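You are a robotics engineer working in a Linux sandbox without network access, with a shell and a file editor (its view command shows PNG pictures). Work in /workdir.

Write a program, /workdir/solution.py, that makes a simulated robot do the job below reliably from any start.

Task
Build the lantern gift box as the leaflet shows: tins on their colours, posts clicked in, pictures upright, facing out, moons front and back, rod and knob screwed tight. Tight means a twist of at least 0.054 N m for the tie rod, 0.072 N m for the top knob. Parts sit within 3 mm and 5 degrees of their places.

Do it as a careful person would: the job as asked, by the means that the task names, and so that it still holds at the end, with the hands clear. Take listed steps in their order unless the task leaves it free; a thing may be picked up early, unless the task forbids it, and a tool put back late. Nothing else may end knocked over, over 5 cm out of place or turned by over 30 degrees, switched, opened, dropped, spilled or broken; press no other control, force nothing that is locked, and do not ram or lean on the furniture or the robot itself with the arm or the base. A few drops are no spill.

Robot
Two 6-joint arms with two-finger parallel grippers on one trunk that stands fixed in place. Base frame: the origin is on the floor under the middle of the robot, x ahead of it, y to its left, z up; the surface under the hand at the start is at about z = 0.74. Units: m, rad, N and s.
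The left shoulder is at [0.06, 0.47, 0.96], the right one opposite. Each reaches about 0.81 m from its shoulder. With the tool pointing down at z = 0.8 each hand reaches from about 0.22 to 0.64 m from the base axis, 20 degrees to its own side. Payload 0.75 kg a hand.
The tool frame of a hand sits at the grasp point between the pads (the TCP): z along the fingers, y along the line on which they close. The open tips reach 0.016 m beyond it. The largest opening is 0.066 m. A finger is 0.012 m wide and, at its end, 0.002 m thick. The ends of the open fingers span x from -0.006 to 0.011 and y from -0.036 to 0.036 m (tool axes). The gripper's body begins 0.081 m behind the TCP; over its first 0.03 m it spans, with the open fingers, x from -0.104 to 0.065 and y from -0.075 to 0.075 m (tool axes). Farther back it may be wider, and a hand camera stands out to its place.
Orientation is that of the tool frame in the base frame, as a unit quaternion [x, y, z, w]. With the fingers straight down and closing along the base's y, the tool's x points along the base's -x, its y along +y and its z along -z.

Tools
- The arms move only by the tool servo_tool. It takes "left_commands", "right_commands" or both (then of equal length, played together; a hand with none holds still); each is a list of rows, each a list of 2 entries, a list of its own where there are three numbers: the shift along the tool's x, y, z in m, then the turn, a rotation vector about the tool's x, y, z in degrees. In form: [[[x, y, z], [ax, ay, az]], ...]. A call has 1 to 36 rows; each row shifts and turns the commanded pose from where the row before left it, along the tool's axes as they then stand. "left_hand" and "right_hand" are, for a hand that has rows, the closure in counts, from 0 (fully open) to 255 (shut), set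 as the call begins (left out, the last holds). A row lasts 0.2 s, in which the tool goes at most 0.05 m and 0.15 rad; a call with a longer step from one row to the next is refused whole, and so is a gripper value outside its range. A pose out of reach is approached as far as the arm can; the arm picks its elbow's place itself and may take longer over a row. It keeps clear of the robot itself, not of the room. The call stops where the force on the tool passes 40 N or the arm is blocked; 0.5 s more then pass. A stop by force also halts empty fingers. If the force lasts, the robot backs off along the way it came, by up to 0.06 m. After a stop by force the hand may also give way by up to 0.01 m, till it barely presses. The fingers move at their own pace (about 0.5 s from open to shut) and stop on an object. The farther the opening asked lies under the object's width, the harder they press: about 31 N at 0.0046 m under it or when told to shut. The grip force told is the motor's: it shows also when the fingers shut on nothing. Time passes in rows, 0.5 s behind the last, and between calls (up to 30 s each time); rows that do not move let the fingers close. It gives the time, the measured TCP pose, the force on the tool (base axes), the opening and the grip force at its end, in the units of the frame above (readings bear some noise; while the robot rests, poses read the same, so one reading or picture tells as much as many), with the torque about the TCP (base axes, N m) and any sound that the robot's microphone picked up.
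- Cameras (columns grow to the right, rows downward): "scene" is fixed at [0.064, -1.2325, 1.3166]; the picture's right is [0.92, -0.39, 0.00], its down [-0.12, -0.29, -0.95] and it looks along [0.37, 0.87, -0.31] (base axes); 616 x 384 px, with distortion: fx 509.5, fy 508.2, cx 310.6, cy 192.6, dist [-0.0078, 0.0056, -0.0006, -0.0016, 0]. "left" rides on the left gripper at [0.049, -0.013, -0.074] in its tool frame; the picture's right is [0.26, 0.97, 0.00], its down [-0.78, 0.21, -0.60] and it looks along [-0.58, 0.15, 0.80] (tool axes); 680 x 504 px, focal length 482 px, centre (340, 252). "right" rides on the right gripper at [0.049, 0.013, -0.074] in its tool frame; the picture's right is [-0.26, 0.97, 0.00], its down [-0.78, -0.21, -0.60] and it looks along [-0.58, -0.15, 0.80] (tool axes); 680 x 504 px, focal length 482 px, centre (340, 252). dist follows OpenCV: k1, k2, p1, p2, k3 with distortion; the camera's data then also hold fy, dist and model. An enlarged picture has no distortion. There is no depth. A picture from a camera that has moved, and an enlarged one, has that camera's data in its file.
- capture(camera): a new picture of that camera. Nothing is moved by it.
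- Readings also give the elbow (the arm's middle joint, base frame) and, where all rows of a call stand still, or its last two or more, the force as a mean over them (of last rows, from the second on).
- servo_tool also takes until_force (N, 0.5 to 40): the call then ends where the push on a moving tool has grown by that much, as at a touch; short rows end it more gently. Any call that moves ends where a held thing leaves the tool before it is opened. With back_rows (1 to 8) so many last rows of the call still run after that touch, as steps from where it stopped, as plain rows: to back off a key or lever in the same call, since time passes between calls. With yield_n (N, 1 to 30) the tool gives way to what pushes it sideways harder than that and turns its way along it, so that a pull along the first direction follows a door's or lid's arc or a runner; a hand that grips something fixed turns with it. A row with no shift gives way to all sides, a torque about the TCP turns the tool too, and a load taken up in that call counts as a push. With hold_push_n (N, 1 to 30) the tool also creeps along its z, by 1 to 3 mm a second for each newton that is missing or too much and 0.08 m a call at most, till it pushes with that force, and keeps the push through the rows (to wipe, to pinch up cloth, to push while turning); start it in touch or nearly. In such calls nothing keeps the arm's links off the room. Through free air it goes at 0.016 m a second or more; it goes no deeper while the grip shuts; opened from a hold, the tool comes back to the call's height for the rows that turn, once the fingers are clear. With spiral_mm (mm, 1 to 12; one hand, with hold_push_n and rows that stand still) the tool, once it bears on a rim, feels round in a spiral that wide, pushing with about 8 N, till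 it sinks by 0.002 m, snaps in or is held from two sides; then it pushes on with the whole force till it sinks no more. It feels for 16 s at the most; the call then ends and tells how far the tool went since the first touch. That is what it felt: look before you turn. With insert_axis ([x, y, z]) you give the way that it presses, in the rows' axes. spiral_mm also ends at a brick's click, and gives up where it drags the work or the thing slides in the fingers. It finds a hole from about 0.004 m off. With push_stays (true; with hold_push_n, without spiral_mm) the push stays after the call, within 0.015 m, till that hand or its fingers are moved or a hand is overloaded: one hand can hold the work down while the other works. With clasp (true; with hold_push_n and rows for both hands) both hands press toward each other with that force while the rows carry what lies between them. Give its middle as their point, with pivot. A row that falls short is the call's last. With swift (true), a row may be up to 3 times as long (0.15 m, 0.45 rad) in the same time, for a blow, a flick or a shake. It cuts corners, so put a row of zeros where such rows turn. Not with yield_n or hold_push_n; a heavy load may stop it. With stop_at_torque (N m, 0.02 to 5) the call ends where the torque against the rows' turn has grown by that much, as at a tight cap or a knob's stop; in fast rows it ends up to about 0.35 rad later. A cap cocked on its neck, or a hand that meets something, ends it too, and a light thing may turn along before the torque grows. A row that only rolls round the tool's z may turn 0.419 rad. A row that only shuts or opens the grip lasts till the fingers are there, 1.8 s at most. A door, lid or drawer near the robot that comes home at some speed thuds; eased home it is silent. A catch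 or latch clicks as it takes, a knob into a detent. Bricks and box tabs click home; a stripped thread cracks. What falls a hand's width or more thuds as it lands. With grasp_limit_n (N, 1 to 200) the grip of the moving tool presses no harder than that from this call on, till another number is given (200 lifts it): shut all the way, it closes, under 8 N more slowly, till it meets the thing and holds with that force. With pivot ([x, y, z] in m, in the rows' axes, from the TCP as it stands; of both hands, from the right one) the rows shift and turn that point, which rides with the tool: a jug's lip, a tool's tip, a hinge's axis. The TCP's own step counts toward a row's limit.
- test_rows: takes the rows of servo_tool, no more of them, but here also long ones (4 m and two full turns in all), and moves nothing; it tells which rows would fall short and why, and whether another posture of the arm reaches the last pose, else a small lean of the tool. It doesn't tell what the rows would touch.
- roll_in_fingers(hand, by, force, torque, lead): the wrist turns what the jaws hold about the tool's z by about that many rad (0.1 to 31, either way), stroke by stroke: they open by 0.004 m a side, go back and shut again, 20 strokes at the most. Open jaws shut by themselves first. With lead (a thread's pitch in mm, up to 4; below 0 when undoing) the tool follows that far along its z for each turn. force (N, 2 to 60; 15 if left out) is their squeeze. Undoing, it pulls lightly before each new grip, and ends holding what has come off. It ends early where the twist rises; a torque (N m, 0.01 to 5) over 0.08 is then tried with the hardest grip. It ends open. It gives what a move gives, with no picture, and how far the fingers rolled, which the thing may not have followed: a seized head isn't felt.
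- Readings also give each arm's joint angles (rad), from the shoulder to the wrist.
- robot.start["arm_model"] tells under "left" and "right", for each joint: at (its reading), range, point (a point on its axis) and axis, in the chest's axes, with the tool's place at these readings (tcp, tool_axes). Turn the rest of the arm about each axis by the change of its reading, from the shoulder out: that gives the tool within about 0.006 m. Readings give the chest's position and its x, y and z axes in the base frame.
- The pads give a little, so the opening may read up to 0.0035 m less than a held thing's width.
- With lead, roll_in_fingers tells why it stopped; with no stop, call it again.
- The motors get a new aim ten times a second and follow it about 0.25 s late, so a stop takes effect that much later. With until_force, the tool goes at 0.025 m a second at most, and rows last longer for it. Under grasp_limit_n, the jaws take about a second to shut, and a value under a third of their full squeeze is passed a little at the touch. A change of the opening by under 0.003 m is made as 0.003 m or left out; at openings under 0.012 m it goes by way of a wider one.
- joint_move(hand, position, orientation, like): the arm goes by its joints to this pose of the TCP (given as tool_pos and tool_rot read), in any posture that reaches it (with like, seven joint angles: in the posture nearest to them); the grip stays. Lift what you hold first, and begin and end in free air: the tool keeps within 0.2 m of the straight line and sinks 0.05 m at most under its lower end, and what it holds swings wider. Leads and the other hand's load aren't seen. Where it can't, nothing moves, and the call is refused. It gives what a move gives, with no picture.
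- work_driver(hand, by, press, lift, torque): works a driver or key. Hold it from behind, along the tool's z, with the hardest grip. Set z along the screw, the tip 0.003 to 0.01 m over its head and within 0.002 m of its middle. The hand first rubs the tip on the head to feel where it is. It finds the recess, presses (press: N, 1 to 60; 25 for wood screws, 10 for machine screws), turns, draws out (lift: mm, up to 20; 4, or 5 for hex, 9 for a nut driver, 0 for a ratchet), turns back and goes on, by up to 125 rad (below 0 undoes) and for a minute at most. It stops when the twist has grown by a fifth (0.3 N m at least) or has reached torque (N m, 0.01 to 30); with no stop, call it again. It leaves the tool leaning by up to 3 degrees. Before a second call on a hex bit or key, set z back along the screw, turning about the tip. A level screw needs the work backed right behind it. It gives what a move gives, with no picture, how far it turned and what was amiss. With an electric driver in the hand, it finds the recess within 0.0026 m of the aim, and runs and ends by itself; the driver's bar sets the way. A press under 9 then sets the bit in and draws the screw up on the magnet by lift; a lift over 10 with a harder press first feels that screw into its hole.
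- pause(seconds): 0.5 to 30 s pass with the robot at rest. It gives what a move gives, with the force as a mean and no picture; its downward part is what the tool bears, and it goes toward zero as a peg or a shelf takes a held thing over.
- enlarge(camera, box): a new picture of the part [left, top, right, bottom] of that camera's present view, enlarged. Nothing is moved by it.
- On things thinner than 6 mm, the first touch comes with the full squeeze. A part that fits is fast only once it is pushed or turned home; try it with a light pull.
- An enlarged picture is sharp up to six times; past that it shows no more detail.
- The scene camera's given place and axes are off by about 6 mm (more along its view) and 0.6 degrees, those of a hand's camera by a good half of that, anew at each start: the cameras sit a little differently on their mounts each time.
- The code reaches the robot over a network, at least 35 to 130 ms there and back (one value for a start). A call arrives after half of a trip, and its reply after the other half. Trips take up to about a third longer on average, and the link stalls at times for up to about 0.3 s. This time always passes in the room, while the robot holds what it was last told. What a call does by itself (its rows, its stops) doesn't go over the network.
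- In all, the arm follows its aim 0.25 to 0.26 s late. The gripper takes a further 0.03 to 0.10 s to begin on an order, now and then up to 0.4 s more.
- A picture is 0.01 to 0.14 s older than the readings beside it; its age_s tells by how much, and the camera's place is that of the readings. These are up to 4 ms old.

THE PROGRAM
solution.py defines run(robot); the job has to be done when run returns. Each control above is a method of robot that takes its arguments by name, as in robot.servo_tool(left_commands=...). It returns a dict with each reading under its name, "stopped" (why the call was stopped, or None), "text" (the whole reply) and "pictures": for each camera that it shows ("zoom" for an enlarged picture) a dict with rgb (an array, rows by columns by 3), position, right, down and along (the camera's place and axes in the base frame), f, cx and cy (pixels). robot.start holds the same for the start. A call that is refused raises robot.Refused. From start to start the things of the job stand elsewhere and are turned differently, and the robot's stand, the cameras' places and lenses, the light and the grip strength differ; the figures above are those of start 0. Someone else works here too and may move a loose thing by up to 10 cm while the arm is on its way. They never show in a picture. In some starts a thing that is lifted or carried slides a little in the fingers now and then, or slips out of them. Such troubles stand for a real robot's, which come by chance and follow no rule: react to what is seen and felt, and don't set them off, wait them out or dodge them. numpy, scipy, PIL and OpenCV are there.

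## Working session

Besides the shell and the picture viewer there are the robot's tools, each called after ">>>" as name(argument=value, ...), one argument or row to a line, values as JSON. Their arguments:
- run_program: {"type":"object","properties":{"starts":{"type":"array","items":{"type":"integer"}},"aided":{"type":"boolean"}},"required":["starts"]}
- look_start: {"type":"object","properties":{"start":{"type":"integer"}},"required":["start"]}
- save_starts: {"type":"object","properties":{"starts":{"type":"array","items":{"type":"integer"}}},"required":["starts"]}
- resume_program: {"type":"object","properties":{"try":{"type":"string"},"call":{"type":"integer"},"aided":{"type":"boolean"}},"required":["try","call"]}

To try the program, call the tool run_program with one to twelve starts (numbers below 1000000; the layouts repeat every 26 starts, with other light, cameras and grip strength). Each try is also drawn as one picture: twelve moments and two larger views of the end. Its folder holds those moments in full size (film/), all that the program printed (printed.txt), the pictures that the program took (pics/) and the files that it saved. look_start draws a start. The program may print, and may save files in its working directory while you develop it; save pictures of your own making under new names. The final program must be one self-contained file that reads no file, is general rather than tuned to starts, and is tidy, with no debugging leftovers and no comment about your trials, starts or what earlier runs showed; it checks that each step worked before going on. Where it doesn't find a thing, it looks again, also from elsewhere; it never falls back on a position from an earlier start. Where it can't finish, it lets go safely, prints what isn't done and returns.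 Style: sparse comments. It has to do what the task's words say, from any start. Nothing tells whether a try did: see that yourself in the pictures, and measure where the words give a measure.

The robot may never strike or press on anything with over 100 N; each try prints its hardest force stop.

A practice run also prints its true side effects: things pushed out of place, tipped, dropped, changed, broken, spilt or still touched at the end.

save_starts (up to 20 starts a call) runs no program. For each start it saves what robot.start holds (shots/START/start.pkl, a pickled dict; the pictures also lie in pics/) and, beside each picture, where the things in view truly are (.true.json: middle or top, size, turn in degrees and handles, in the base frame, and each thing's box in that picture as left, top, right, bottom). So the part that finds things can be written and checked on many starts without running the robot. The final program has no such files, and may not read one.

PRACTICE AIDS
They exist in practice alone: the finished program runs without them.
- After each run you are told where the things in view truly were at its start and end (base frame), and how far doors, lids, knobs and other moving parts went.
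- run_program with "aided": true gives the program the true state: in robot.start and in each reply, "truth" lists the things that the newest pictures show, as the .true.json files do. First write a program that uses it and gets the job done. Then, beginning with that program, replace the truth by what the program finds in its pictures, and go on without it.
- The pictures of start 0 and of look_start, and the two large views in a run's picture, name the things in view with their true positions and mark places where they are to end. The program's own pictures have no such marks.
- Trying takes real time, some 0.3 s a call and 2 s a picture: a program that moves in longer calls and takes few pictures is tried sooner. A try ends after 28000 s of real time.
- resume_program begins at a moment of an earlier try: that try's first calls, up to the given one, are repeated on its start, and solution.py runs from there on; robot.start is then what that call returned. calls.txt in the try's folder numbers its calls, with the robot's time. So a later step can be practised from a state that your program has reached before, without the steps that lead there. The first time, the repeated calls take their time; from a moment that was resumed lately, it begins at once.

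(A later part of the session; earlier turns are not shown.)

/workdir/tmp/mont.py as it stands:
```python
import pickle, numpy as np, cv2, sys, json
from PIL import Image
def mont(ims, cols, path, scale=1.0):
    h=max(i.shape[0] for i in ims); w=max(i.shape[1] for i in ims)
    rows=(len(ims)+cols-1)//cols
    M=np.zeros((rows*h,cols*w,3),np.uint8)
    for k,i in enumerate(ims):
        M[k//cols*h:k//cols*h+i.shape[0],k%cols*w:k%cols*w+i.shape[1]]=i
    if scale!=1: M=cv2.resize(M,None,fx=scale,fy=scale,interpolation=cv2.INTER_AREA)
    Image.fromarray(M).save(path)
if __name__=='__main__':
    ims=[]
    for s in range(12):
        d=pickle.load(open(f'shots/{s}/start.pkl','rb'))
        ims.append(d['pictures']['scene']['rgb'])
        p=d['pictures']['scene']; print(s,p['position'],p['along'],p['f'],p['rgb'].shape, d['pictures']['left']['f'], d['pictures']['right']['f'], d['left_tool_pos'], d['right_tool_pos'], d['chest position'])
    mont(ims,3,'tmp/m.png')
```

```bash
cd /workdir && cat src/e_cell.py
```

```text
# ---------------------------------------------------------------- moving about and looking

class Cell:
    """Both arms and the things around them."""

    def __init__(self, robot):
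        self.left, self.right = self.arms = Arm(robot, "left"), Arm(robot, "right")
        self.left.mate, self.right.mate = self.right, self.left
        self.calibration = Calibration(self.arms)
        self.room = Body("room", room_shape())
        self.things = []
        self.dice = np.random.default_rng(0)

    @property
    def scene(self):
        return [self.room] + self.things + self.left.bodies + self.right.bodies

    def gap(self, arm, q, ignore=(), opening=None, limit=0.03, load=True, ghosts=()):
        """How near the arm, at these joint angles, and its load come to anything else."""
        T, points, axes = arm.chain.walk(q)
        hand = arm.hand.shape if opening is None else hand_shape(round(opening / MM))
        clouds = [apply(T, hand.skin), apply(T @ arm.camera.T, arm.camera.shape.skin)]
        if load and arm.load is not None:
            clouds.append(apply(T @ arm.load.T, arm.load.shape.skin))
        clouds += [apply(pose, link.shape.skin[::3]) for pose, link in zip(arm.link_poses(points, axes), arm.links)]
        others = [b for b in [*self.things, self.room, *arm.mate.bodies, *ghosts] if b is not arm.load and b not in ignore]
        poses = [b.pose for b in others]
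        middles = np.array([apply(pose, b.shape.ball[0]) for b, pose in zip(others, poses)])
        radii = np.array([b.shape.ball[1] for b in others])
        for P in clouds:
            lo, hi = P.min(0), P.max(0)
            limit = min(limit, lo[2] - TABLE)
            apart = np.linalg.norm(np.maximum(0, np.maximum(lo - middles, middles - hi)), axis=1) - radii
            for i in np.flatnonzero(apart < limit + 0.02):
                more = 0.015 if others[i] in arm.mate.bodies or others[i] in ghosts else 0.0
                limit = others[i].shape.gap(apply(inv(poses[i]), P), limit + more) - more
        return limit

    def route(self, arm, goal, margin=0.022):
        """A joint path to the goal that keeps clear of everything."""
        start = arm.q
        ends = [(arm.chain.pose(q)[:3, 3], self.gap(arm, q)) for q in (start, goal)]
        if min(self.gap(arm, goal, self.things), 0.01) < min(self.gap(arm, goal, self.things + arm.mate.bodies), 0.01):
            return None

        def leg(a, b):
            n = int(np.abs((b - a) * [0.6, 0.6, 0.5, 0.3, 0.3, 0.14]).sum() / 0.03) + 1
            return [a + (b - a) * (k + 1) / n for k in range(n)]

        @functools.lru_cache(None)
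        def free(a, b):
            path = leg(np.array(a), np.array(b))
            for q in path[1::2] + path[::2]:
                p = arm.chain.pose(q)[:3, 3]
                need = min([margin] + [gap - 0.3 * abs(gap) - 0.001 + 0.15 * norm(p - end) for end, gap in ends])
                if self.gap(arm, q, limit=margin + 1e-6) < need:
                    return False
            return True

        def raised(q, height, aside=(0, 0, 0)):
            T = shifted(arm.chain.pose(q), EZ * height + aside)
            inward = unit((arm.chain.shoulder - T[:3, 3]) * [1, 1, 0])
            for back in np.arange(0, 0.2, 0.01):
                found = arm.chain.solve(shifted(T, inward * back), q[5])
                if found is not None:
                    return found
            return q

        def ways():
            yield []
            heights = (0, 0.05, 0.1, 0.16, 0.23)
            for a, b in sorted(itertools.product(heights, heights), key=sum)[1:]:
                yield [raised(q, h) for q, h in ((start, a), (goal, b)) if h]
            for _ in range(120):
                a, b, c = self.dice.choice(heights, 3)
                middle = raised(start + self.dice.uniform() * (goal - start), c, self.dice.normal(0, 0.09, 3) * [1, 1, 0])
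                yield [raised(start, a), middle, raised(goal, b)]

        for vias in ways():
            stops = [start] + vias + [goal]
            if all(free(tuple(a), tuple(b)) for a, b in zip(stops, stops[1:])):
                return list(zip(stops, stops[1:]))
        return None

    def rest(self, arm):
        side = 1 if arm is self.left else -1
        self.travel(arm, arm.solve(frame((0.3, 0.4 * side, 1.08), aim(-0.2 * side)), np.zeros(6)), 0, False)

    def travel(self, arm, goal, still=3, make_way=True):
        if goal is arm.q:
            return
        legs, path = self.route(arm, goal), []
        if legs is None and make_way:
            self.rest(arm.mate)
            legs = self.route(arm, goal)
        if legs is None:
            raise Trouble(f"no free way for the {arm.side} arm")
        for a, b in legs:
            poses = [arm.chain.pose(a + (b - a) * s) for s in np.linspace(0, 1, 7)]
            n = int(6 * max(np.linalg.norm(untwist(inv(A) @ B).reshape(2, 3) / [[0.04], [0.125]], axis=1).max()
                            for A, B in zip(poses, poses[1:]))) + 1
            path += [a + (b - a) * (k + 1) / n for k in range(n)] + [b]
        if arm.follow(path, still=still):
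            raise Trouble(f"the {arm.side} arm met something on its way")

    def viewpoint(self, arm, points, azimuths, distances=(0.27,), tilts=(10, 0, 25, 40), hidden=(), ghosts=(), stay=False):
        """Joint angles from which the arm's camera sees most of the points, for the first azimuths that serve."""
        points = np.reshape(points, (-1, 3))
        hand = Body("hand", arm.hand.shape)
        lens = View({"rgb": np.zeros((504, 680, 3), np.uint8), "f": 482.0, "cx": 340.0, "cy": 252.0}, Body("lens", None, arm.camera.T, hand))
        blockers = [b for b in [hand, self.room, *self.things, *arm.mate.bodies] if b not in hidden and b is not arm.load]
        options = [(0.0, arm.q)] if stay and norm(arm.camera.place - points.mean(0)) < max(distances) else []
        for (i, azimuth), (j, distance), (k, tilt) in itertools.product(*map(enumerate, (azimuths, distances, tilts))):
            R = aim(azimuth * DEG, tilt * DEG)
            q = arm.chain.solve(frame(points.mean(0) - R @ apply(arm.camera.T, EZ * distance), R), 0.0, 0.97)
            if q is not None:
                options.append((0.05 + 0.15 * i / len(azimuths) + 0.04 * j + 0.01 * k, q))
        best = (-np.inf, None)
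        for cost, q in sorted(options, key=lambda o: o[0]):
            if 1 - cost > best[0]:
                hand.T = arm.chain.pose(q)
                score = (lens.clear(points, blockers, margin=0.002) & lens.inside(lens.project(points), 35)).mean() - cost
                if score > best[0] and self.gap(arm, q, ghosts=ghosts) >= 0.022:
                    best = (score, q)
        if best[1] is None:
            raise Trouble(f"the {arm.side} hand finds no place to look from")
        note("   viewpoint", round(best[0], 2), best[1] is arm.q, (arm.chain.pose(best[1]) @ arm.camera.T)[:3, 2:].T)  #dbg
        return best[1]

    def align(self, view, body, targets, reach):
        """Turns a body about the camera so that the targets' edges lie roughly on the picture's."""
        rolls = np.arange(-6, 7, 1.5) * DEG if reach > 45 else (0.0,)
        shift, roll = view.slide(targets, self.scene, reach, rolls)
        turn = rot(np.array([-shift[1], shift[0], 0]) / view.f) @ rot(EZ * roll)
        camera = view.camera.pose
        body.T = rigid(body.T @ inv(body.pose) @ camera @ frame(R=turn) @ inv(camera) @ body.pose)

    def sight(self, arm, view, body, targets, reach=15, least=0.5):
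        """Measures a landmark from the camera and hands that to the calibration."""
        before = body.T.copy()
        self.align(view, body, targets, reach)
        loose = Loose(body, 20, 5, inv(body.pose) @ arm.camera.pose)
        fit = Fit([view], targets, [loose], self.scene, (12, 8, 5, 3, 2))
        hits, share = fit.support()
        good = hits > 60 and share > least
        note("   sight", arm.side, body.name, hits, round(share, 2), untwist(inv(before) @ body.T) / spread(1, 1))  #dbg
        snap(view, targets, self.scene, "sight")  #dbg
        if good:
            self.calibration.add(arm, body, fit.covariance(body))
        body.T = before
        return good

    def measure_mount(self, arm, views):
        """Finds the camera's place on the hand from where the open fingers show."""
        nominal = arm.camera.T.copy()
        shift = np.median([view.slide([arm.hand], [], 45)[0] for view in views], 0)
        loose = Loose(arm.camera, (3.5, 3.5, 5), 0.35)
        arm.camera.T = nominal @ frame(np.r_[-shift / views[0].f * 0.1, 0])
        fit = Fit(views, [arm.hand], [loose], [], (20, 12, 6, 3, 2))
        note("   mount", arm.side, loose.offset / spread(1, 1), fit.support())  #dbg
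        if fit.support()[1] > 0.5:
            self.calibration.mounts[arm] = arm.camera.T.copy(), fit.covariance(arm.camera) + np.diag(spread(0.3, 0.1) ** 2)
        else:
            arm.camera.T = nominal

    def choose(self, arm, part, options, opening, lift, release=None, good=0.007):
        """Of the options (cost, tool pose on the part, place for the part), the cheapest that the arm reaches with room to spare."""
        known = {}

        def check(T, height, opening, ignore=()):
            key = T.tobytes()
            if key not in known:
                poses = [arm.chain.solve(shifted(T, EZ * h), 0.0, 0.98) for h in (0, height)]
                known[key] = None
                if all(q is not None for q in poses):
                    strain = 8 * abs(poses[0][3]) + 5 * abs(poses[0][5]) + 500 * max(0, arm.chain.stretch(shifted(T, EZ * height)) - 0.95)
                    known[key] = strain, functools.cache(lambda: min(self.gap(arm, q, [*ignore, *arm.mate.bodies], opening, good, load=False)
                                                                     for q in (poses[0], (3 * poses[0] + poses[1]) / 4)))
            return known[key]

        ranked = []
        for cost, G, place in options:
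            pick = check(part.pose @ G, lift[0], opening)
            put = pick and (place is None and (0.0, lambda: good) or check(place @ G, lift[1], release or opening, (part,)))
            if put:
                ranked.append((cost + pick[0] + put[0], pick[1], put[1], G, place))
        best = (np.inf, None)
        for cost, pick, put, G, place in sorted(ranked, key=lambda o: o[0]):
            if cost >= best[0]:
                break
            if cost + 10000 * (good - pick()) < best[0]:
                room = min(pick(), put())
                if room > 0.001 and cost + 10000 * (good - room) < best[0]:
                    best = (cost + 10000 * (good - room), (G, place))
                    chosen = (round(cost), round(room / MM, 1), len(ranked))  #dbg
        if best[1] is None:
            raise Trouble(f"no way to take the {part.name}")
        note("   choose", part.name, chosen, "pick z", (part.pose @ best[1][0])[:3, 2], "at", best[1][0][:3, 3] / MM)  #dbg
        return best[1]

    def watch(self, arm, part, targets, reaches=(10, 6, 3, 2)):
        """Fits a held part and the box to both hands' pictures."""
        views = [arm.mate.capture(), arm.capture()]
        self.base.T = level(*self.base.place[:2], self.base.place[2], yaw_of(self.base.T))
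        loose = [Loose(part, (4, 0.5, 4), (0.5, 4, 0.5), inv(part.T)), Loose(self.base, (3, 3, 1), (0.2, 0.2, 2)), Loose(arm.mate.hand, 1, 0.2)]
        fit = Fit(views, [part] + targets, loose, self.scene, reaches)
        note("   watch", part.name, [fit.support(b, v) for b in (part, self.base) for v in views], *[x.offset / spread(1, 1) for x in loose[:2]], "doubt", fit.doubt(part.place, part, self.base) / MM)  #dbg
        for view in views: snap(view, [part] + targets, self.scene, "watch")  #dbg
        arm.mate.update()
        return fit
```

```bash
cd /workdir && cat src/g_job.py
```

```text
# ---------------------------------------------------------------- the job

BENCH = np.array([0.28, 0.0])  # where both hands reach the box with their fingers upright
SPOT = np.array([0.29, 0.25])  # free table beside it


class Mouth:
    """Where a corner of a held part, its toe, enters a hole. Poses are mm and degrees from there, x toward the toe."""

    def __init__(self, arm, part, base, goal, toe, depth, heading=None):
        self.arm, self.part, self.base = arm, part, base
        self.toe = level(*np.array(toe) * MM, np.arctan2(toe[1], toe[0]) if heading is None else heading)
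        self.entry = shifted(goal, EZ * depth * MM) @ self.toe
        self.last, self.path = None, []

    @property
    def pose(self):
        return self.base.pose @ self.entry

    @property
    def state(self):
        return untwist(inv(self.pose) @ self.part.pose @ self.toe) / spread(1, 1)

    def tool(self, *x):
        return self.pose @ twist(np.r_[x, np.zeros(6 - len(x))] * spread(1, 1)) @ inv(self.part.T @ self.toe)

    def hover(self, *x):
        self.arm.move(self.tool(*x), 0.005, still=2)
        self.arm.settle(self.tool(*x), self.pose[:3, 3], (1.2, 1.2, 2), 3)
        self.last = np.r_[self.state, 0, 0, 0]

    def push(self, *x, force=(0, 0, 0), wait=True, step=3.0):
        """Steers the toe toward a pose, with the arm's springs set to press it on with a force (N)."""
        x = np.r_[x, np.zeros(6 - len(x)), force]
        n = int(np.abs((x - self.last) * [1, 1, 1, 1, 1, 1, 3, 3, 1]).max() / step) + 1
        for y in np.linspace(self.last, x, n + 1)[1:]:
            strain = self.arm.strain(self.pose[:3, :3] @ y[6:], apply(self.pose, y[:3] * MM))
            self.path.append(self.arm.solve(self.tool(*y[:6])) + strain)
        self.last = x
        if wait:
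            path, self.path = self.path, []
            if self.arm.follow(path, still=1, touching=True):
                self.last = np.r_[self.state, 0, 0, 0]
            note("      push", x[:6], x[6:], "->", self.state, self.arm.force)  #dbg
        return self.state


class Job(Cell):
    def calibrate(self, arm, body, targets, focus, views):
        for n, (azimuths, distance, tilts) in enumerate(views):
            self.travel(arm, self.viewpoint(arm, focus, azimuths, (distance, distance + 0.05), tilts), still=4)
            if self.sight(arm, arm.capture(), body, targets, 60):
                self.calibration.solve()

    def slide_base(self):
        """Pinches the web between two wells and slides the base to the bench."""
        arm, base = self.right, self.base
        start = base.T.copy()
        square_on = yaw_of(start) - wrap(yaw_of(start) - yaw_of(self.rack.T), np.pi / 2)
        end = level(*BENCH, TABLE + FEET, yaw_of(start) - wrap(yaw_of(start), np.pi / 2))
        x = apply(inv(self.rack.T), start[:3, 3])[0]
        skin = base.shape.skin[base.shape.skin[:, 2] > 0.01]

        def way(y):
            lane = [level(*apply(self.rack.T, (at, y, 0))[:2], TABLE + FEET, square_on) for at in (x - 0.02, min(x - 0.03, -0.225))]
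            stops = [start] + lane + [end]
            return [blend(a, b, s) for a, b in zip(stops, stops[1:])
                    for s in np.linspace(0, 1, int(norm(untwist(inv(a) @ b) * [1, 1, 1, 0, 0, 0.15]) / 0.012) + 2)[1:]]

        def room(poses):
            return [min(b.shape.gap(apply(inv(b.pose) @ T, skin), 0.03) for b in self.things if b is not base) for T in poses]
        poses = max((way(y) for y in np.arange(-0.24, -0.3, -0.01)), key=lambda poses: -np.mean(np.exp(-np.array(room(poses)) / 0.005)))
        grips = []
        for tilt, k, side in itertools.product((10, 20, 30, 36), range(4), (-1, 1)):
            G = level(0, 0, 0, k * np.pi / 2) @ frame(np.array([side * WELL - 3, 0, DECK + 5]) * MM, aim(0, tilt * DEG))
            path = [arm.chain.solve(T @ G, 0.0, 0.97) for T in [shifted(start, EZ * 0.04), start] + poses[::4] + [end]]
            if all(q is not None for q in path):
                grips.append((tilt + 20 * np.abs(path)[:, 3].max() + 3 * side, G, path[0]))
        _, G, above = min(grips, key=lambda g: g[0])
        arm.grip(0.042)
        self.travel(arm, above)
        arm.settle(shifted(start @ G, EZ * 0.022), within=(2, 2, 3))
        arm.move(start @ G, 0.005)
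        arm.settle(start @ G, within=(2, 2, 1.5))
        arm.grip(0.0)
        note("pinch", arm.opening, arm.force)  #dbg
        path = [arm.q]
        for T in poses:
            path.append(arm.solve(shifted(T @ G, EZ * 0.002), path[-1]))
        stopped = arm.follow(path[1:])
        note("dragged", stopped, arm.force, untwist(inv(end @ G) @ arm.pose) / spread(1, 1))  #dbg
        T = arm.pose @ inv(G)
        self.calibration.forget(base)
        base.T = level(*T[:2, 3], TABLE + FEET, yaw_of(T))
        arm.grip(0.036)
        arm.move(shifted(arm.pose, EZ * 0.05))
        arm.grip(0.066)

    def take(self, arm, part, G, width, opening, above, lift, force=200, along=None):
        arm.grip(opening)
        back = (EZ if along is None else -along) * above
        self.travel(arm, arm.solve(shifted(part.pose @ G, back), np.zeros(6)))
        view = arm.capture()
        loose = Loose(part, (2, 2, 0.7), 1)
        fit = Fit([view], [part], [loose], self.scene, (10, 6, 3, 2))
        note("   take", part.name, fit.support(), loose.offset / spread(1, 1))  #dbg
        snap(view, [part], self.scene, "take")  #dbg
        loose.undo()
        T = part.pose @ G
        arm.settle(shifted(T, back), within=(1.5, 1.5, 6), tries=3)
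        arm.move(T, 0.01, still=2)
        arm.settle(T, within=(1.5, 1.5, 3), tries=3)
        before = arm.pose
        arm.grip(0.0, force)
        note("   gripped", arm.opening / MM, untwist(inv(before) @ arm.pose) / spread(1, 1))  #dbg
        part.attach(arm.hand)
        arm.load = part
        arm.move(shifted(arm.pose, EZ * lift), 0.01)

    def release(self, arm, goal, opening, lift):
        arm.ease()
        arm.grip(opening)
        arm.load.parent, arm.load.T = self.base, goal
        arm.load = None
        arm.move(shifted(arm.pose, EZ * lift), 0.015, still=0)

    def observe(self, arm, points, poses, stay=True):
        """Puts the other hand's camera where it sees the points and stays out of the way of these poses."""
        closing = np.arctan2(poses[0][1, 1], poses[0][0, 1]) / DEG
        side = 1 if arm is self.left else -1
        azimuths = sorted(range(20, 170, 10), key=lambda a: abs(wrap(side * a - closing, 180)) + 0.6 * abs(a - 90))
        ghosts = [body for T in poses for body in arm.ghost(arm.solve(T, np.zeros(6)))]
        self.travel(arm.mate, self.viewpoint(arm.mate, points, side * np.array(azimuths), (0.27, 0.32, 0.38), (15, 25, 5), (arm.load,), ghosts, stay), still=4)

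    def ease_of(self, arm, poses, ignore=(), opening=None):
        """Room and comfort of the arm at these poses; higher is better."""
        joints = [arm.chain.solve(T, 0.0, 0.98) for T in poses]
        if any(q is None for q in joints):
            return -np.inf
        return min(self.gap(arm, q, [*ignore, *arm.mate.bodies], opening, 0.01, False) / MM - abs(q[3]) - 3 * arm.chain.stretch(T)
                   for q, T in zip(joints, poses))

    def lead_in(self, arm, part, goal, depth, toes, lean, dip):
        """Dips a leaning part's lowest corner into its hole, draws it against the wall, and rights it there."""
        mouth = max((Mouth(arm, part, self.base, goal, toe, depth) for toe in toes),
                    key=lambda m: self.ease_of(arm, [m.tool(-4.5, 0, 25, 0, lean), m.tool(0, 0, 0, 0, lean)], [self.base]))
        note("   lean toward", mouth.pose[:3, 0])  #dbg
        hole = apply(self.base.pose @ goal, EZ * depth * MM)
        points = [hole + EZ * z + 0.008 * np.array([a, b, 0]) for a, b in CORNERS for z in (0.002, 0.02, 0.04)]
        self.travel(arm, arm.solve(mouth.tool(-4.5, 0, 15, 0, lean), np.zeros(6)))
        self.observe(arm, points, [mouth.tool(5, 0, -3, 0, lean), mouth.tool(0, 0, -depth)])
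        for attempt in range(5):
            self.watch(arm, part, [self.base])
            mouth.hover(-4.5, 0, 5, 0, lean)
            mouth.push(-4.5, 0, -dip, 0, lean)
            mouth.push(0, 0, -dip - 0.5, 0, lean, wait=False)
            for push in (1.2, 2.2, 3.2):
                if mouth.push(0, 0, -dip - 0.5, 0, lean, force=(push, 0, -1.5))[0] > -1.5:
                    break
            mouth.push(0, 0, -dip - 1, 0, 0.7 * lean, force=(1.5, 0, -3.5), wait=False)
            mouth.push(0, 0, -dip - 2, force=(1.5, 0, -3.5), wait=False)
            for sway in ((0, -2), (2, 0), (-2, 0), (0, 2), (0, -3.5)):
                if mouth.push(0, 0, -8, *sway, force=(0.8, 0, -3))[2] < -5:
                    return mouth
            arm.ease()
            arm.move(shifted(arm.pose, EZ * 0.012), 0.004, still=3)
        raise Trouble(f"the {part.name} doesn't go in")

    def place_tins(self):
        arm = self.left
        for tin, (a, b) in zip(self.tins, ((1, 1), (-1, -1), (-1, 1), (1, -1))):
            note("TIN", a, b)  #dbg
            goal = frame(np.array([a * WELL, b * WELL, DECK - WELL_DEPTH]) * MM)
            grips = [(tilt, frame(EZ * (TIN_HEIGHT - 12) * MM, aim(heading * DEG, tilt * DEG))) for heading in (-60, -30, 0, 30) for tilt in (5, 15, 25)]
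            places = [self.base.pose @ goal @ level(0, 0, 0, k * np.pi / 4) for k in range(8)]
            G, place = self.choose(arm, tin, [(*grip, place) for grip in grips for place in places], 0.056, (0.04, 0.1), 0.05)
            self.take(arm, tin, G, 0.04, 0.056, 0.04, 0.04)
            goal = inv(self.base.pose) @ place
            mouth = self.lead_in(arm, tin, goal, WELL_DEPTH, [rot(EZ * k * np.pi / 4) @ (20, 0, 0) for k in range(8)], 10, 4)
            mouth.push(0, 0, -WELL_DEPTH, force=(0, 0, -2))
            self.release(arm, goal, 0.05, 0.05)

    def place_posts(self):
        arm = self.left
        corners = sorted(CORNERS, key=lambda c: -apply(self.base.pose, (*c, 0))[1])
        for post, (a, b) in zip(self.posts, corners):
            note("POST", a, b)  #dbg
            goal = frame(np.array([a * SOCKET, b * SOCKET, DECK - TENON]) * MM)
            grips = [(tilt + h / 3, frame(EZ * h * MM, aim(heading * DEG, tilt * DEG))) for heading in (-90, 0, 90) for tilt in (0, 5, 12, 20, 28) for h in (90, 110, 125)]
            places = [self.base.pose @ goal @ level(0, 0, 0, k * np.pi / 2) for k in range(4)]
            G, place = self.choose(arm, post, [(*grip, place) for grip in grips for place in places], 0.034, (0.06, 0.08))
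            self.take(arm, post, G, 0.018, 0.034, 0.17 - G[2, 3], 0.04)
            goal = inv(self.base.pose) @ place
            mouth = self.lead_in(arm, post, goal, TENON, square(5.9, 0), 15, 2.4)
            for force in (8, 13, 18, 23, 28):
                if mouth.push(0, 0, -TENON, force=(0, 0, -force))[2] < -TENON - 4 or "snap" in arm.reply["text"]:
                    break
            self.watch(arm, post, [self.base])
            note("   seen", mouth.state)  #dbg
            self.release(arm, goal, 0.034, 0.17 - G[2, 3])

    def seek(self, mouth, targets):
        """Rubs a held nut over the end of its screw till it drops on."""
        arm, part = mouth.arm, mouth.part
        for attempt in range(8):
            self.watch(arm, part, targets)
            mouth.hover(0, 0, 3)
            mouth.push(0, 0, 0, wait=False)
            depth = mouth.push(0, 0, -0.5, force=(0, 0, -2))[2]
            for n, x in enumerate((0, 0.8, 1.6, 0, -0.8, -1.6)):
                if depth > -1.3:
                    depth = mouth.push(x, 2.5 * (-1) ** n, -1, force=(0, 0.7 * (-1) ** n, -2), step=1.5)[2]
            mouth.push(0, 0, -2.5, force=(0, 0, -2))
            self.watch(arm, part, targets)
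            note("   seen", mouth.state)  #dbg
            if mouth.state[2] < -1.5 and norm(mouth.state[:2]) < 1.2:
                return
            arm.ease()
            arm.move(shifted(arm.pose, EZ * 0.008), 0.004, still=2)
        raise Trouble(f"the {part.name} doesn't find its thread")

    def screw(self, arm, goal, width, free_run, tight, squeeze=200):
        """Screws the held part down; near its seat in short strokes, since slipping fingers soon wander off it."""
        part, height = arm.load, arm.pose[2, 3]
        part.parent, part.T, arm.load = self.base, goal, None
        turned, running, twists = 0.0, [], []

        def centre(within):
            arm.settle(frame((*self.base.place[:2], height), aim(yaw_of(arm.pose @ frame(R=aim(0).T)))), within=(within, within, 4), tries=3)
        while turned < free_run + 20:
            turn, before = min(arm.reading[5] + 2.7, max(0.45, free_run - turned)), arm.q[5]
            if turn > 0.5:
                if arm.roll(turn, turn / (2 * np.pi) * MM, 0.2, stop_at_torque=0.04):
                    free_run = min(free_run, turned + 6)
                else:
                    running.append(arm.torque[2])
            else:
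                arm.roll(turn, 0.0, 0.06)
                twists.append(arm.torque[2] - np.median(running or [0.1]))
            turned += before - arm.q[5]
            note("   turned", round(turned, 2), arm.torque[2], arm.opening, np.array(twists[-1:]), rod_truth(arm.robot) if turned > free_run else "")  #dbg
            arm.grip(width + 0.02)
            if len(twists) > 2 and np.median(twists[-3:]) > 1.4 * tight:
                return
            if arm.reading[5] < -2.1:
                centre(3)
                arm.roll(arm.reading[5] - 2.7)
            centre(1.3)
            arm.grip(0.0, squeeze)
            arm.follow([arm.q + arm.strain(-4 * EZ, arm.pose[:3, 3])], touching=True, still=0)
        raise Trouble(f"the {part.name} doesn't get tight")

    def place_rod(self):
        arm, rod = self.left, self.rod
        square_on = wrap(yaw_of(self.base.T), np.pi / 2)
        foot = apply(self.base.pose, EZ * DECK * MM)
        options = [(h / 3, frame(EZ * h * MM, aim(heading * DEG)), level(*foot, square_on - heading * DEG))
                   for heading in range(-180, 180, 15) for h in (150, 170, 190)]
        G, place = self.choose(arm, rod, options, 0.034, (0.04, 0.08))
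        self.take(arm, rod, G, 0.012, 0.034, 0.24 - G[2, 3], 0.035)
        goal = inv(self.base.pose) @ place
        mouth = Mouth(arm, rod, self.base, goal, (0, 0, 0), STUD, square_on - yaw_of(place))
        self.travel(arm, arm.solve(mouth.tool(0, 0, 75), np.zeros(6)))
        self.observe(arm, [mouth.pose[:3, 3] + EZ * z + 0.004 * np.array([a, b, 0]) for a, b in CORNERS for z in (0.002, 0.02, 0.04)], [mouth.tool(0)])
        self.watch(arm, rod, [self.base])
        mouth.hover(0, 0, 10)
        self.seek(mouth, [self.base])
        self.screw(arm, goal, 0.012, 33, 0.054)
        arm.move(shifted(arm.pose, EZ * (0.245 - G[2, 3])), 0.015, still=0)

    @staticmethod
    def edge_grip(offset, tilt, slant=0.0, depth=9):
        """On a panel's top edge, the hand tilted in the panel's plane and slanted out of it."""
        return frame(np.array([0, offset, PANEL_HEIGHT - depth]) * MM, rot(-EY * slant * DEG) @ aim(-np.pi / 2, tilt * DEG))

    def fetch_panel(self, arm, panel):
        """Draws a panel from the rack; a slanted grip is a light one, which lets it swing into line as it comes free."""
        shapes = list(itertools.product((20, 40), (25, 35, 45), range(0, 50, 3)))
        options = [(2 * slant, self.edge_grip(offset, tilt, slant), None) for offset, tilt, slant in shapes]
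        G, _ = self.choose(arm, panel, options, 0.04, (0.028, 0))
        offset, tilt, slant = next(shape for shape, option in zip(shapes, options) if option[1] is G)
        note("   grip", offset, tilt, slant)  #dbg
        self.take(arm, panel, G, 0.003, 0.04, 0.035, 0.028, 10 if slant > 6 else 200, (panel.pose @ G)[:3, 2])
        note("   lifted", arm.opening / MM, arm.force)  #dbg
        arm.grip(0.0)
        panel.T = inv(self.edge_grip(offset, tilt))

    def regrip(self, arm, panel, G):
        """Stands the panel on the table, where the loosened fingers keep it upright while they shift along it."""
        spots = [level(*SPOT + [0, y], TABLE, yaw * DEG) for y in (-0.03, 0.03) for yaw in range(-90, 91, 30)]
        spot = max(spots, key=lambda S: self.ease_of(arm, [S @ blend(inv(panel.T), G, s) for s in (0, 0.5, 1)], opening=0.013))
        note("   spot", spot[:3, 3], yaw_of(spot) / DEG)  #dbg
        self.travel(arm, arm.solve(shifted(spot, EZ * 0.02) @ inv(panel.T), np.zeros(6)))
        self.inspect(arm, panel)
        arm.move(spot @ inv(panel.T), 0.005, still=2)
        arm.settle(spot @ inv(panel.T), spot[:3, 3], (2, 2, 2), 2)
        arm.ease()
        arm.grip(0.013)
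        arm.move(spot @ G, 0.01, still=2)
        arm.settle(spot @ G, within=(1.5, 1.5, 2), tries=3)
        panel.T = inv(arm.pose) @ spot
        arm.grip(0.0)
        panel.T = self.flush(panel.T)
        arm.move(shifted(arm.pose, EZ * 0.03), 0.01)
        self.inspect(arm, panel)

    @staticmethod
    def flush(T):
        """A flat part's pose in the hand once the fingers have shut on it."""
        turned = frame(R=swing(T[:3, 0], EY * np.sign(T[1, 0]))) @ T
        return shifted(turned, -EY * turned[1, 3])

    def inspect(self, arm, part):
        view = arm.capture()
        loose = Loose(part, (4, 0.3, 4), (0.3, 4, 0.3), inv(part.T))
        fit = Fit([view], [part], [loose], self.scene, (20, 12, 6, 3, 2))
        note("   inspect", part.name, arm.opening / MM, fit.support(), loose.offset / spread(1, 1), np.sqrt(np.diag(fit.covariance(part))) / spread(1, 1))  #dbg
        snap(view, [part], self.scene, "inspect")  #dbg
        loose.undo()

    def slot_panel(self, arm, panel, goal):
        """One low corner finds its groove first, then the other; then the panel slides down."""
        depth, tip = POST_HEIGHT - TENON, 3.0
        mouth = max((Mouth(arm, panel, self.base, goal, (0, y, 0), depth) for y in (-60.4, 60.4)),
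                    key=lambda m: self.ease_of(arm, [m.tool(-2, 0, 12, 0, tip)]))
        self.travel(arm, arm.solve(mouth.tool(-2, 0, 12, 0, tip), np.zeros(6)))
        points = [apply(mouth.pose, np.array([x, y, z]) * MM) for x in (5, -10, -110, -126) for y in (-4, 4) for z in (2, 40)]
        self.observe(arm, points, [mouth.tool(0, 0, 10), mouth.tool(0, 0, -depth)], False)
        targets = [self.base] + self.posts
        for attempt in range(6):
            self.watch(arm, panel, targets)
            mouth.hover(-2, 0, 4, 0, tip)
            mouth.push(-2, 0, 0, 0, tip, wait=False)
            for y in (0, 2.5, -2.5, 3.5, -3.5):
                if mouth.push(-1.5, y, -2, 0, tip, force=(0.3, 0.25 * y, -2), step=1.5)[2] < -2.5:
                    break
            self.watch(arm, panel, targets)  #dbg
            note("   seen", mouth.state)  #dbg
            mouth.push(0.5, 0, -7, 0, tip, force=(1.5, 0, -1.5))
            for yaw in (0, 1.5, -1.5, 2.5, -2.5):
                state = mouth.push(0.5, 0, -9, 0, 0.5, yaw, force=(1.2, 0, -2), step=1.0)
                if state[2] + 2.1 * state[4] < -3:
                    break
            self.watch(arm, panel, targets)
            state = mouth.state
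            note("   seen", state)  #dbg
            if max(state[2], state[2] + 2.1 * state[4]) < -2 and abs(state[1]) < 2 and abs(state[5]) < 1.5:
                break
            arm.ease()
            arm.move(shifted(arm.pose, EZ * 0.016), 0.004, still=2)
        else:
            raise Trouble("a panel doesn't find its grooves")
        for z in (-25, -50, -90, -depth):
            mouth.push(0, 0, z, force=(0, 0, -2), step=5)
        self.watch(arm, panel, targets)
        note("   seen", mouth.state)  #dbg
        self.release(arm, goal, 0.016, 0.04)

    def place_panels(self, order=(1, 0, 3, 2)):
        arm = self.left
        for i in order:
            panel = self.panels[i]
            goals = [level(0, 0, 0, k * np.pi / 2) @ frame(np.array([-SOCKET, 0, DECK]) * MM) for k in ((1, 3) if i % 2 else (0, 2))]
            goal = sorted(goals, key=lambda T: apply(self.base.pose @ T, (0, 0, 0)) @ [1, -1, 0])[i < 2]
            note("PANEL", i, apply(self.base.pose @ goal, (0, 0, 0)))  #dbg
            self.fetch_panel(arm, panel)
            place = self.base.pose @ goal
            grips = [self.edge_grip(offset, tilt) for offset in (-15, 0, 15) for tilt in (-35, -25, 25, 35, 45)]
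            G = max(grips, key=lambda G: self.ease_of(arm, [shifted(place @ G, EZ * h) for h in (0.003, 0.145)], [panel], 0.012))
            self.regrip(arm, panel, G)
            self.slot_panel(arm, panel, goal)
            save(self, f"panel{i}")  #dbg
```

```bash
cd /workdir && cat dev/dbg.py dev/aided.py dev/e4.py dev/e9.py tmp/lg.sh tmp/mm.py tmp/pre.py build.py; ls runs/037_start0 | head -80
```

```text
import pickle, time, sys
np.set_printoptions(precision=2, suppress=True, linewidth=200)
LOG=open('log.txt','w'); CALLS=[0]; TRACE=[]
def note(*a):
    print(f'[{CALLS[0]}]',*a,file=LOG); LOG.flush()
def trace(arm,tool,args,reply):
    CALLS[0]+=1
    TRACE.append((arm.side,tool,args,{k:v for k,v in reply.items() if k not in('pictures','truth')},arm.command.copy(),arm.reading.copy()))
    extra=[l for l in reply['text'].split('\n') if not l.startswith(('left_','right_','chest','time','left joints','right joints','truth','stops so far','stopped in'))]
    if reply['stopped'] or (extra and tool not in('capture','enlarge')): note('   ',arm.side,tool,'STOP' if reply['stopped'] else '',reply['stopped'] or '',' | '.join(extra)[:400])
SNAPS=[0]
def snap(view,bodies,scene,tag=''):
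    im=view.rgb.copy()
    for b in bodies:
        if b.shape is None: continue
        P,n,c=view.edges(b,scene)
        if not len(P): continue
        uv=view.project(apply(b.pose,P)); sc=max(1,view.f/480)**.5; o,ok=view.search(uv,n,c,2*sc); ok&=np.abs(o)<.9*sc
        for u,k in zip(uv,ok): cv2.circle(im,(int(u[0]*16),int(u[1]*16)),11,(0,255,255) if k else (255,0,255),-1,cv2.LINE_AA,4)
    SNAPS[0]+=1
    cv2.imwrite(f's{CALLS[0]:04d}_{SNAPS[0]}_{tag}.jpg',im[...,::-1],[1,92])
def truths(robot,name): return [t for t in robot.start['truth'] if t['name']==name]
def rod_truth(robot):
    if 'truth' not in robot.start: return ''
    r=robot.capture(camera='scene'); CALLS[0]+=1
    t={t['name']:t for t in r['truth']}
    b=t['lantern base']
    return [b['yaw']]+[(t[n]['centre'],round(wrap(t[n]['yaw']-b['yaw'],360))) for n in t if 'rod' in n or 'knob' in n]
def guess(job,robot):
    g=lambda n:truths(robot,n)
    b=g('lantern base')[0]; job.base=Body('base',base_shape(),level(*b['centre'][:2],.742,b['yaw']*DEG))
    posts=np.array(sorted([t['centre'] for t in g('corner post')],key=lambda c:c[1])); rod=np.array(g('tie rod')[0]['centre'])
    d=rod-posts[0]; yaw=np.arctan2(-d[0],d[1]); c=(posts.sum(0)+rod)/5
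    rack=job.rack=Body('rack',rack_shape(),level(c[0],c[1],.74,yaw))
    job.tins=[Body('tin',tin_shape(),frame(np.array(p)*MM),rack) for p in TIN_SLOTS]
    job.posts=[Body('post',post_shape(),frame(np.array(p)*MM),rack) for p in POST_SLOTS]
    job.rod=Body('rod',rod_shape(),frame(np.array(ROD_SLOT)*MM),rack)
    job.panels=[Body('panel',panel_shape(),frame(np.array(p)*MM,rot(EY*DEG*(2.7 if p[0]>100 else 0))),rack) for p in PANEL_SLOTS]
    job.roofs=[]
    for n,h,t in (('large roof',LARGE_ROOF,0),('small roof',SMALL_ROOF,0)):
        b=g(n)[0]; job.roofs.append(Body(n,roof_shape(*h),level(*b['centre'][:2],.749,b['yaw']*DEG)))
    job.things=[job.base,rack,job.rod]+job.tins+job.posts+job.panels+job.roofs
def survey(job):
    L,R=job.arms
    job.rest(R)
    stock=job.tins+job.posts+[job.rod,job.rack]+job.panels[:2]
    for arm,body,tg,focus,views in ((L,job.rack,stock,apply(job.rack.T,(-.02,0,.08)),[((-30,),.36,(0,)),((-85,-70),.33,(10,)),((15,0),.36,(25,10)),((-40,),.3,(30,20))]),
            (R,job.base,[job.base],job.base.place+[0,0,.03],[((40,),.33,(0,10)),((100,85),.3,(10,20)),((-5,10),.3,(20,10)),((50,),.24,(35,25))])):
        V=[]
        for az,d,t in views:
            job.travel(arm,job.viewpoint(arm,focus,az,(d,d+.05),t),still=4); v=arm.capture(); V.append((v,arm.reply))
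        job.measure_mount(arm,[v for v,_ in V])
        for v,r in V:
            arm.read(r)
            if job.sight(arm,v,body,tg,60): job.calibration.solve()
        note(arm.side,arm.offsets/DEG,job.calibration.misses)
        if arm is L: job.rest(L)
def save(job,name):
    class P(pickle.Pickler):
        def persistent_id(s,o): return 'robot' if o is job.left.robot else None
        def reducer_override(s,o):
            if isinstance(o,type) and o.__module__=='<run_path>': return eval,('__import__("builtins").CLASSES["%s"]'%o.__name__,)
            return NotImplemented
    keep=[getattr(a,'reply',None) for a in job.arms]
    for a in job.arms: a.reply=None
    P(open(name+'.pkl','wb')).dump((CALLS[0],job))
    for a,k in zip(job.arms,keep): a.reply=k
    note('SAVED',name,'real',round(time.time()-T0))
def restore(robot,path):
    import builtins; builtins.CLASSES=globals()
    class U(pickle.Unpickler):
        def persistent_load(s,p): return robot
    CALLS[0],job=U(open(path,'rb')).load()
    for a in job.arms: a.__dict__.setdefault('aimed',None)
    job.room.shape=room_shape()
    return job
T0=time.time()
def bench(job):
    L,R=job.arms
    job.slide_base(); c=job.base.place+[0,0,.03]
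    job.calibrate(R,job.base,[job.base],c,[((70,),.28,(15,)),((130,120),.28,(10,))]); job.rest(R)
    job.calibrate(L,job.base,[job.base],c,[((-70,),.28,(15,)),((-130,-120),.28,(10,))])
    note(L.offsets/DEG,R.offsets/DEG,job.calibration.misses); note(job.base.place*1000,yaw_of(job.base.T)/DEG,job.rack.place*1000)
def run(robot):
    import cProfile,pstats
    pr=cProfile.Profile(); pr.enable()
    try:
        job=Job(robot); guess(job,robot)
        survey(job); bench(job); job.left.grip(.066); save(job,'bench')
        job.place_tins(); save(job,'tins')
        job.place_posts(); save(job,'posts')
    finally:
        pr.disable(); pstats.Stats(pr,stream=open('prof.txt','w')).sort_stats('cumtime').print_stats(45)
        pickle.dump(TRACE,open('trace.pkl','wb'))
def run(robot):
    job=restore(robot,'/workdir/runs/036_start0/panel1.pkl')
    try: job.place_panels((0,3,2))
    finally: pickle.dump(TRACE,open('trace.pkl','wb'))
#!/bin/bash
# usage: lg.sh RUN [grep -v pattern]
sed -E 's/(\.[0-9]{2})[0-9]+/\1/g; s/  +/ /g' /workdir/runs/$1*/log.txt | grep -vE "${2:-^$}" | cut -c1-${W:-190}
import sys; sys.path.insert(0,'/workdir/tmp')
from mont import *
cols=int(sys.argv[1]); sc=float(sys.argv[2])
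ims=[]
for f in sys.argv[3:]:
    i=np.array(Image.open(f).convert('RGB')).copy()
    cv2.putText(i,f.split('/')[-1][:-4],(4,16),cv2.FONT_HERSHEY_SIMPLEX,0.55,(255,255,0),1,cv2.LINE_AA)
    ims.append(i)
mont(ims,cols,'/workdir/tmp/m.png',sc)
import runpy,sys,os
os.chdir('/workdir/tmp')
g=runpy.run_path('/workdir/solution.py'); globals().update(g)
import builtins; builtins.CLASSES=g
def unp(p):
    class U(pickle.Unpickler):
        def persistent_load(s,p): return None
    return U(open('/workdir/runs/'+p,'rb')).load()[1]
import sys,glob,re
final='final' in sys.argv
parts=[open(f).read().rstrip('\n')+'\n' for f in sorted(glob.glob('src/*.py'))]
s='\n\n'.join(parts)
if final:
    s=''.join(l for l in s.splitlines(True) if not l.rstrip().endswith('#dbg'))
else:
    s+='\n\n'+open('dev/dbg.py').read()
    for f in sys.argv[1:]: s+='\n\n'+open(f).read()
open('solution.py','w').write(s)
compile(s,'solution.py','exec')
calls.txt
film
film.png
log.txt
panel0.pkl
panel3.pkl
pics
printed.txt
s0519_1_take.jpg
s0529_2_inspect.jpg
s0538_3_inspect.jpg
s0543_4_watch.jpg
s0543_5_watch.jpg
s0550_6_watch.jpg
s0550_7_watch.jpg
s0554_8_watch.jpg
s0554_9_watch.jpg
s0560_10_watch.jpg
s0560_11_watch.jpg
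s0566_12_take.jpg
s0577_13_inspect.jpg
s0587_14_inspect.jpg
s0591_15_watch.jpg
s0591_16_watch.jpg
s0602_17_watch.jpg
s0602_18_watch.jpg
s0606_19_watch.jpg
s0606_20_watch.jpg
s0612_21_watch.jpg
s0612_22_watch.jpg
s0618_23_take.jpg
s0627_24_inspect.jpg
s0639_25_inspect.jpg
s0643_26_watch.jpg
s0643_27_watch.jpg
s0651_28_watch.jpg
s0651_29_watch.jpg
s0659_30_watch.jpg
s0659_31_watch.jpg
s0663_32_watch.jpg
s0663_33_watch.jpg
s0674_34_watch.jpg
s0674_35_watch.jpg
s0682_36_watch.jpg
s0682_37_watch.jpg
s0686_38_watch.jpg
s0686_39_watch.jpg
s0696_40_watch.jpg
s0696_41_watch.jpg
s0704_42_watch.jpg
s0704_43_watch.jpg
s0708_44_watch.jpg
s0708_45_watch.jpg
s0717_46_watch.jpg
s0717_47_watch.jpg
s0725_48_watch.jpg
s0725_49_watch.jpg
s0729_50_watch.jpg
s0729_51_watch.jpg
s0740_52_watch.jpg
s0740_53_watch.jpg
s0748_54_watch.jpg
s0748_55_watch.jpg
s0752_56_watch.jpg
s0752_57_watch.jpg
s0763_58_watch.jpg
s0763_59_watch.jpg
s0771_60_watch.jpg
s0771_61_watch.jpg
solution.py
trace.pkl
```

```bash
cd /workdir && python tmp/mm.py 2 1.0 runs/037_start0/s0591_15_watch.jpg runs/037_start0/s0606_19_watch.jpg runs/037_start0/s0612_21_watch.jpg runs/037_start0/s0643_26_watch.jpg && tmp/lg.sh 037 'push|settle' | head -70
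```

```text
[516] PANEL 0 [ 0.29 -0.07 0.77]
[516] choose panel (12, 7.0, 91) pick z [-0. -0.57 -0.82] at [ 0. 20. 119.]
[516] grip 20 35 0
[519] take panel (141, 1.0) [ 0.28 -0.16 0.1 0.04 0.04 0.04]
[525] gripped 1.9 [-0.76 0.88 -0.7 -0.07 -0.06 0.04]
[526] lifted 1.9 [ 8.7 -2.3 -2.1]
[527] spot [0.29 0.28 0.74] -29.99
[529] inspect panel 1.9 (73, 1.0) [ 0.95 0.03 0.08 -0.06 0.02 -0.03] [0.53 0.25 1.03 0.1 0.49 0.21]
[538] inspect panel 1.9 (73, 0.98) [-1.48 0.03 0.61 -0.11 0.08 0.02] [0.45 0.24 0.67 0.13 0.18 0.23]
[540] viewpoint 0.91 False [[ 0.15 0.77 -0.63]
 [ 0.24 -0.32 1.12]]
[543] watch panel [(173, 0.91), (67, 0.89), (191, 0.92), (0, 0.0)] [-0.78 0.17 0.18 0.05 0.04 0.1 ] [ 1.11 -0.12 -0.91 -0. -0.03 0.06] doubt [0.27 0.53 0.45]
[550] watch panel [(162, 0.98), (69, 0.89), (186, 0.90), (0, 0.0)] [ 0.05 0.17 0.15 -0.02 0.01 -0.14] [-0.25 0.14 0.13 0.01 -0.06 -0.15] doubt [0.23 0.37 0.36]
[550] seen [-1.97 0.16 -5.46 0.03 3.61 0.41]
[554] watch panel [(157, 0.96), (67, 0.89), (186, 0.89), (0, 0.0)] [-0.03 0.09 0.08 -0.1 0.53 0.07] [-0.11 -0.3 -0.53 0.01 -0.03 0.04] doubt [0.25 0.41 0.38]
[554] seen [ 0.45 -0.6 -8.25 0.31 1.32 -0.07]
[560] watch panel [(65, 0.95), (31, 0.88), (50, 0.32), (0, 0.0)] [ 0.28 0.03 0.06 -0.23 -0.8 -0.01] [ 0.96 -0.06 0.3 0.02 0.07 -0.18] doubt [0.88 0.44 0.44]
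[560] seen [ 1.76 -2.11 -124.66 0.01 -0.66 1.46]
[563] SAVED panel0 real 77
[563] PANEL 3 [ 0.22 -0. 0.77]
[563] choose panel (48, 7.0, 78) pick z [ 0.19 -0.42 -0.89] at [ 0. 40. 119.]
[563] grip 40 25 15
[566] take panel (146, 0.94) [-0.19 -0.33 0.18 -0.04 0.1 -0.1 ]
[573] gripped 7.0 [ 0.58 -2.5 -0.25 0.44 0. -0.11]
[574] lifted 2.2 [-1.2 0.1 -3.4]
[575] spot [0.29 0.28 0.74] 0.0
[577] inspect panel 1.9 (80, 1.0) [-1.52 -0.02 -0.28 0.07 0. -0.02] [0.66 0.26 1.32 0.09 0.62 0.18]
[587] inspect panel 1.9 (62, 0.83) [-2.17 0.05 0.49 -0.12 0.23 -0.05] [0.58 0.26 1.03 0.12 0.55 0.27]
[588] viewpoint 0.93 False [[ 0.86 0.16 -0.48]
 [-0.01 -0.05 1.05]]
[591] watch panel [(179, 0.91), (64, 0.88), (6, 0.06), (0, 0.0)] [-2.38 0.2 1.2 -0.04 0.03 -0.08] [ 0.83 3.13 0.33 -0.02 0.01 -0.95] doubt [0.49 0.23 0.36]
[602] watch panel [(206, 0.93), (45, 0.63), (10, 0.10), (0, 0.0)] [-0.45 0.41 0.37 0.08 1.34 -0.45] [ 0.63 0.35 0.1 0.02 0.02 -0.14] doubt [0.33 0.21 0.56]
[602] seen [ 2.21 -2.91 0.1 -0.2 1.49 0.08]
[606] watch panel [(177, 0.86), (52, 0.75), (11, 0.11), (0, 0.0)] [-0.03 -0.12 0.39 -0.23 -0.17 0.4 ] [ 1.02 0.89 0.07 0.02 0.04 -0.75] doubt [0.39 0.21 0.38]
[606] seen [ 7.49 -1.09 -13.92 -0.45 -0.71 0.26]
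[612] watch panel [(64, 0.98), (21, 0.91), (0, 0.0), (0, 0.0)] [-1.97 0.07 1.93 0.06 -0.02 0.32] [-0.82 0.15 -0.13 0.02 -0.04 -0.13] doubt [1.23 0.64 0.57]
[612] seen [ -8.79 -1.2 -130.46 0.15 0.14 -0.56]
[615] SAVED panel3 real 135
[615] PANEL 2 [0.29 0.06 0.77]
[615] choose panel (60, 7.0, 64) pick z [ 0.15 -0.71 -0.69] at [ 0. 40. 119.]
[615] grip 40 45 15
[618] take panel (96, 0.79) [-0.4 0.03 -0.12 -0.68 1.03 1.53]
[623] gripped 5.19 [ 0.39 -2.32 2.42 0.62 0.06 -0.31]
[624] lifted 3.0 [ 1. -0.5 -4.4]
[625] spot [0.29 0.28 0.74] 0.0
[627] inspect panel 1.9 (67, 1.0) [-1.63 -0.07 1.63 -0.05 -0.41 0.02] [3.03 0.26 3.03 0.11 1.33 0.23]
[639] inspect panel 1.9 (63, 0.95) [ 0.13 0.03 -0.28 -0.03 -0.31 -0.02] [3.69 0.26 2.29 0.1 1.71 0.23]
[640] viewpoint 0.9 False [[ 0.15 0.86 -0.48]
 [ 0.25 -0.22 1.08]]
[643] watch panel [(177, 0.92), (66, 1.0), (0, 0.0), (6, 0.10)] [-3.42 0.17 -0.96 0.12 -0.05 -0.05] [ 0.05 -0.84 0.14 -0.04 -0.06 0.08] doubt [0.25 0.29 0.46]
[651] watch panel [(121, 0.65), (30, 0.45), (0, 0.0), (6, 0.09)] [-0.76 0.15 -0.77 -0.01 1.67 0.25] [ 1.05 -0.43 -0.58 -0.06 -0.07 0.37] doubt [0.25 0.31 0.57]
[651] seen [ 1.07 -4.44 0.82 -0.4 1.57 -0.55]
[659] watch panel [(170, 0.89), (65, 0.98), (0, 0.0), (7, 0.11)] [-0.26 -0.08 0.93 0.16 2.41 -0.22] [-0.96 -0.12 0.38 -0.01 -0.05 -0.35] doubt [0.21 0.27 0.59]
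[659] seen [ 9.24 -2.06 0.47 -0.72 -2.62 -1.82]
[663] watch panel [(183, 0.93), (66, 1.0), (0, 0.0), (6, 0.1)] [ 0.22 -0.05 -0.08 -0.15 0.01 -0.01] [-0.23 0.09 0.05 -0.03 -0.05 -0.02] doubt [0.23 0.27 0.44]
[674] watch panel [(153, 0.81), (53, 0.81), (0, 0.0), (8, 0.11)] [-0.25 0.31 -0.69 0.24 0.75 -0.39] [ 1.01 0.08 -0.46 -0.03 -0.04 0.27] doubt [0.23 0.3 0.48]
[674] seen [ 0.49 -4.6 0.73 -0.67 2.46 0.7 ]
[682] watch panel [(175, 0.90), (65, 0.97), (0, 0.0), (7, 0.12)] [-0.41 -0.2 0.61 0.21 1.28 0.31] [-0.53 0.1 0.36 0.01 -0.09 -0.25] doubt [0.22 0.27 0.57]
[682] seen [ 9.12 -1.05 0.31 -0.57 -1.56 -1.82]
[686] watch panel [(178, 0.90), (66, 1.0), (0, 0.0), (7, 0.12)] [-0.08 -0.12 -0.28 -0.41 -0.04 0.05] [-0.41 0.15 0.09 -0. -0.04 0.02] doubt [0.25 0.28 0.48]
[696] watch panel [(173, 0.90), (66, 1.0), (0, 0.0), (1, 0.01)] [ 0.12 0.16 0.28 0.8 0.84 -0.06] [ 0.03 -0.42 0.25 -0.05 -0.05 -0.08] doubt [0.22 0.29 0.5 ]
[696] seen [ 1.39 -4.62 -0.41 0.04 2.23 0.83]
[704] watch panel [(180, 0.90), (65, 1.0), (0, 0.0), (7, 0.12)] [-0.21 -0.06 0.07 -0.43 0.7 0.05] [ 0.11 0.36 0.05 -0.01 -0.01 -0.01] doubt [0.23 0.27 0.56]
[704] seen [ 8.86 -2.61 -0.25 -1.28 -1.07 -2.09]
[708] watch panel [(175, 0.90), (66, 1.0), (0, 0.0), (7, 0.12)] [ 0.11 -0.13 -0.45 -0.34 -0.06 0. ] [-0.24 -0.16 -0.14 -0.02 -0.05 0.07] doubt [0.22 0.27 0.4 ]
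[717] watch panel [(176, 0.93), (52, 0.77), (0, 0.0), (7, 0.10)] [ 0.2 0.33 0.47 0.31 0.9 -0.27] [ 1.14 0.48 0.06 -0.05 -0.05 -0.02] doubt [0.22 0.34 0.59]
[717] seen [ 1.42 -2.52 -0.55 -0.15 2.22 0.75]
[725] watch panel [(173, 0.90), (67, 1.0), (0, 0.0), (4, 0.06)] [-0.33 -0.28 0.01 -0.34 1.27 0.28] [-0.86 0.05 0.38 -0.03 -0.05 -0.13] doubt [0.2 0.3 0.57]
[725] seen [ 7.97 -2.95 -0.23 -1.01 -1.6 -2.46]
[729] watch panel [(180, 0.92), (67, 1.0), (0, 0.0), (7, 0.1)] [ 0.09 -0.09 -0.42 -0.05 0.1 0.03] [ 0.08 -0.25 0.31 -0.05 -0.11 -0.07] doubt [0.23 0.3 0.46]
```

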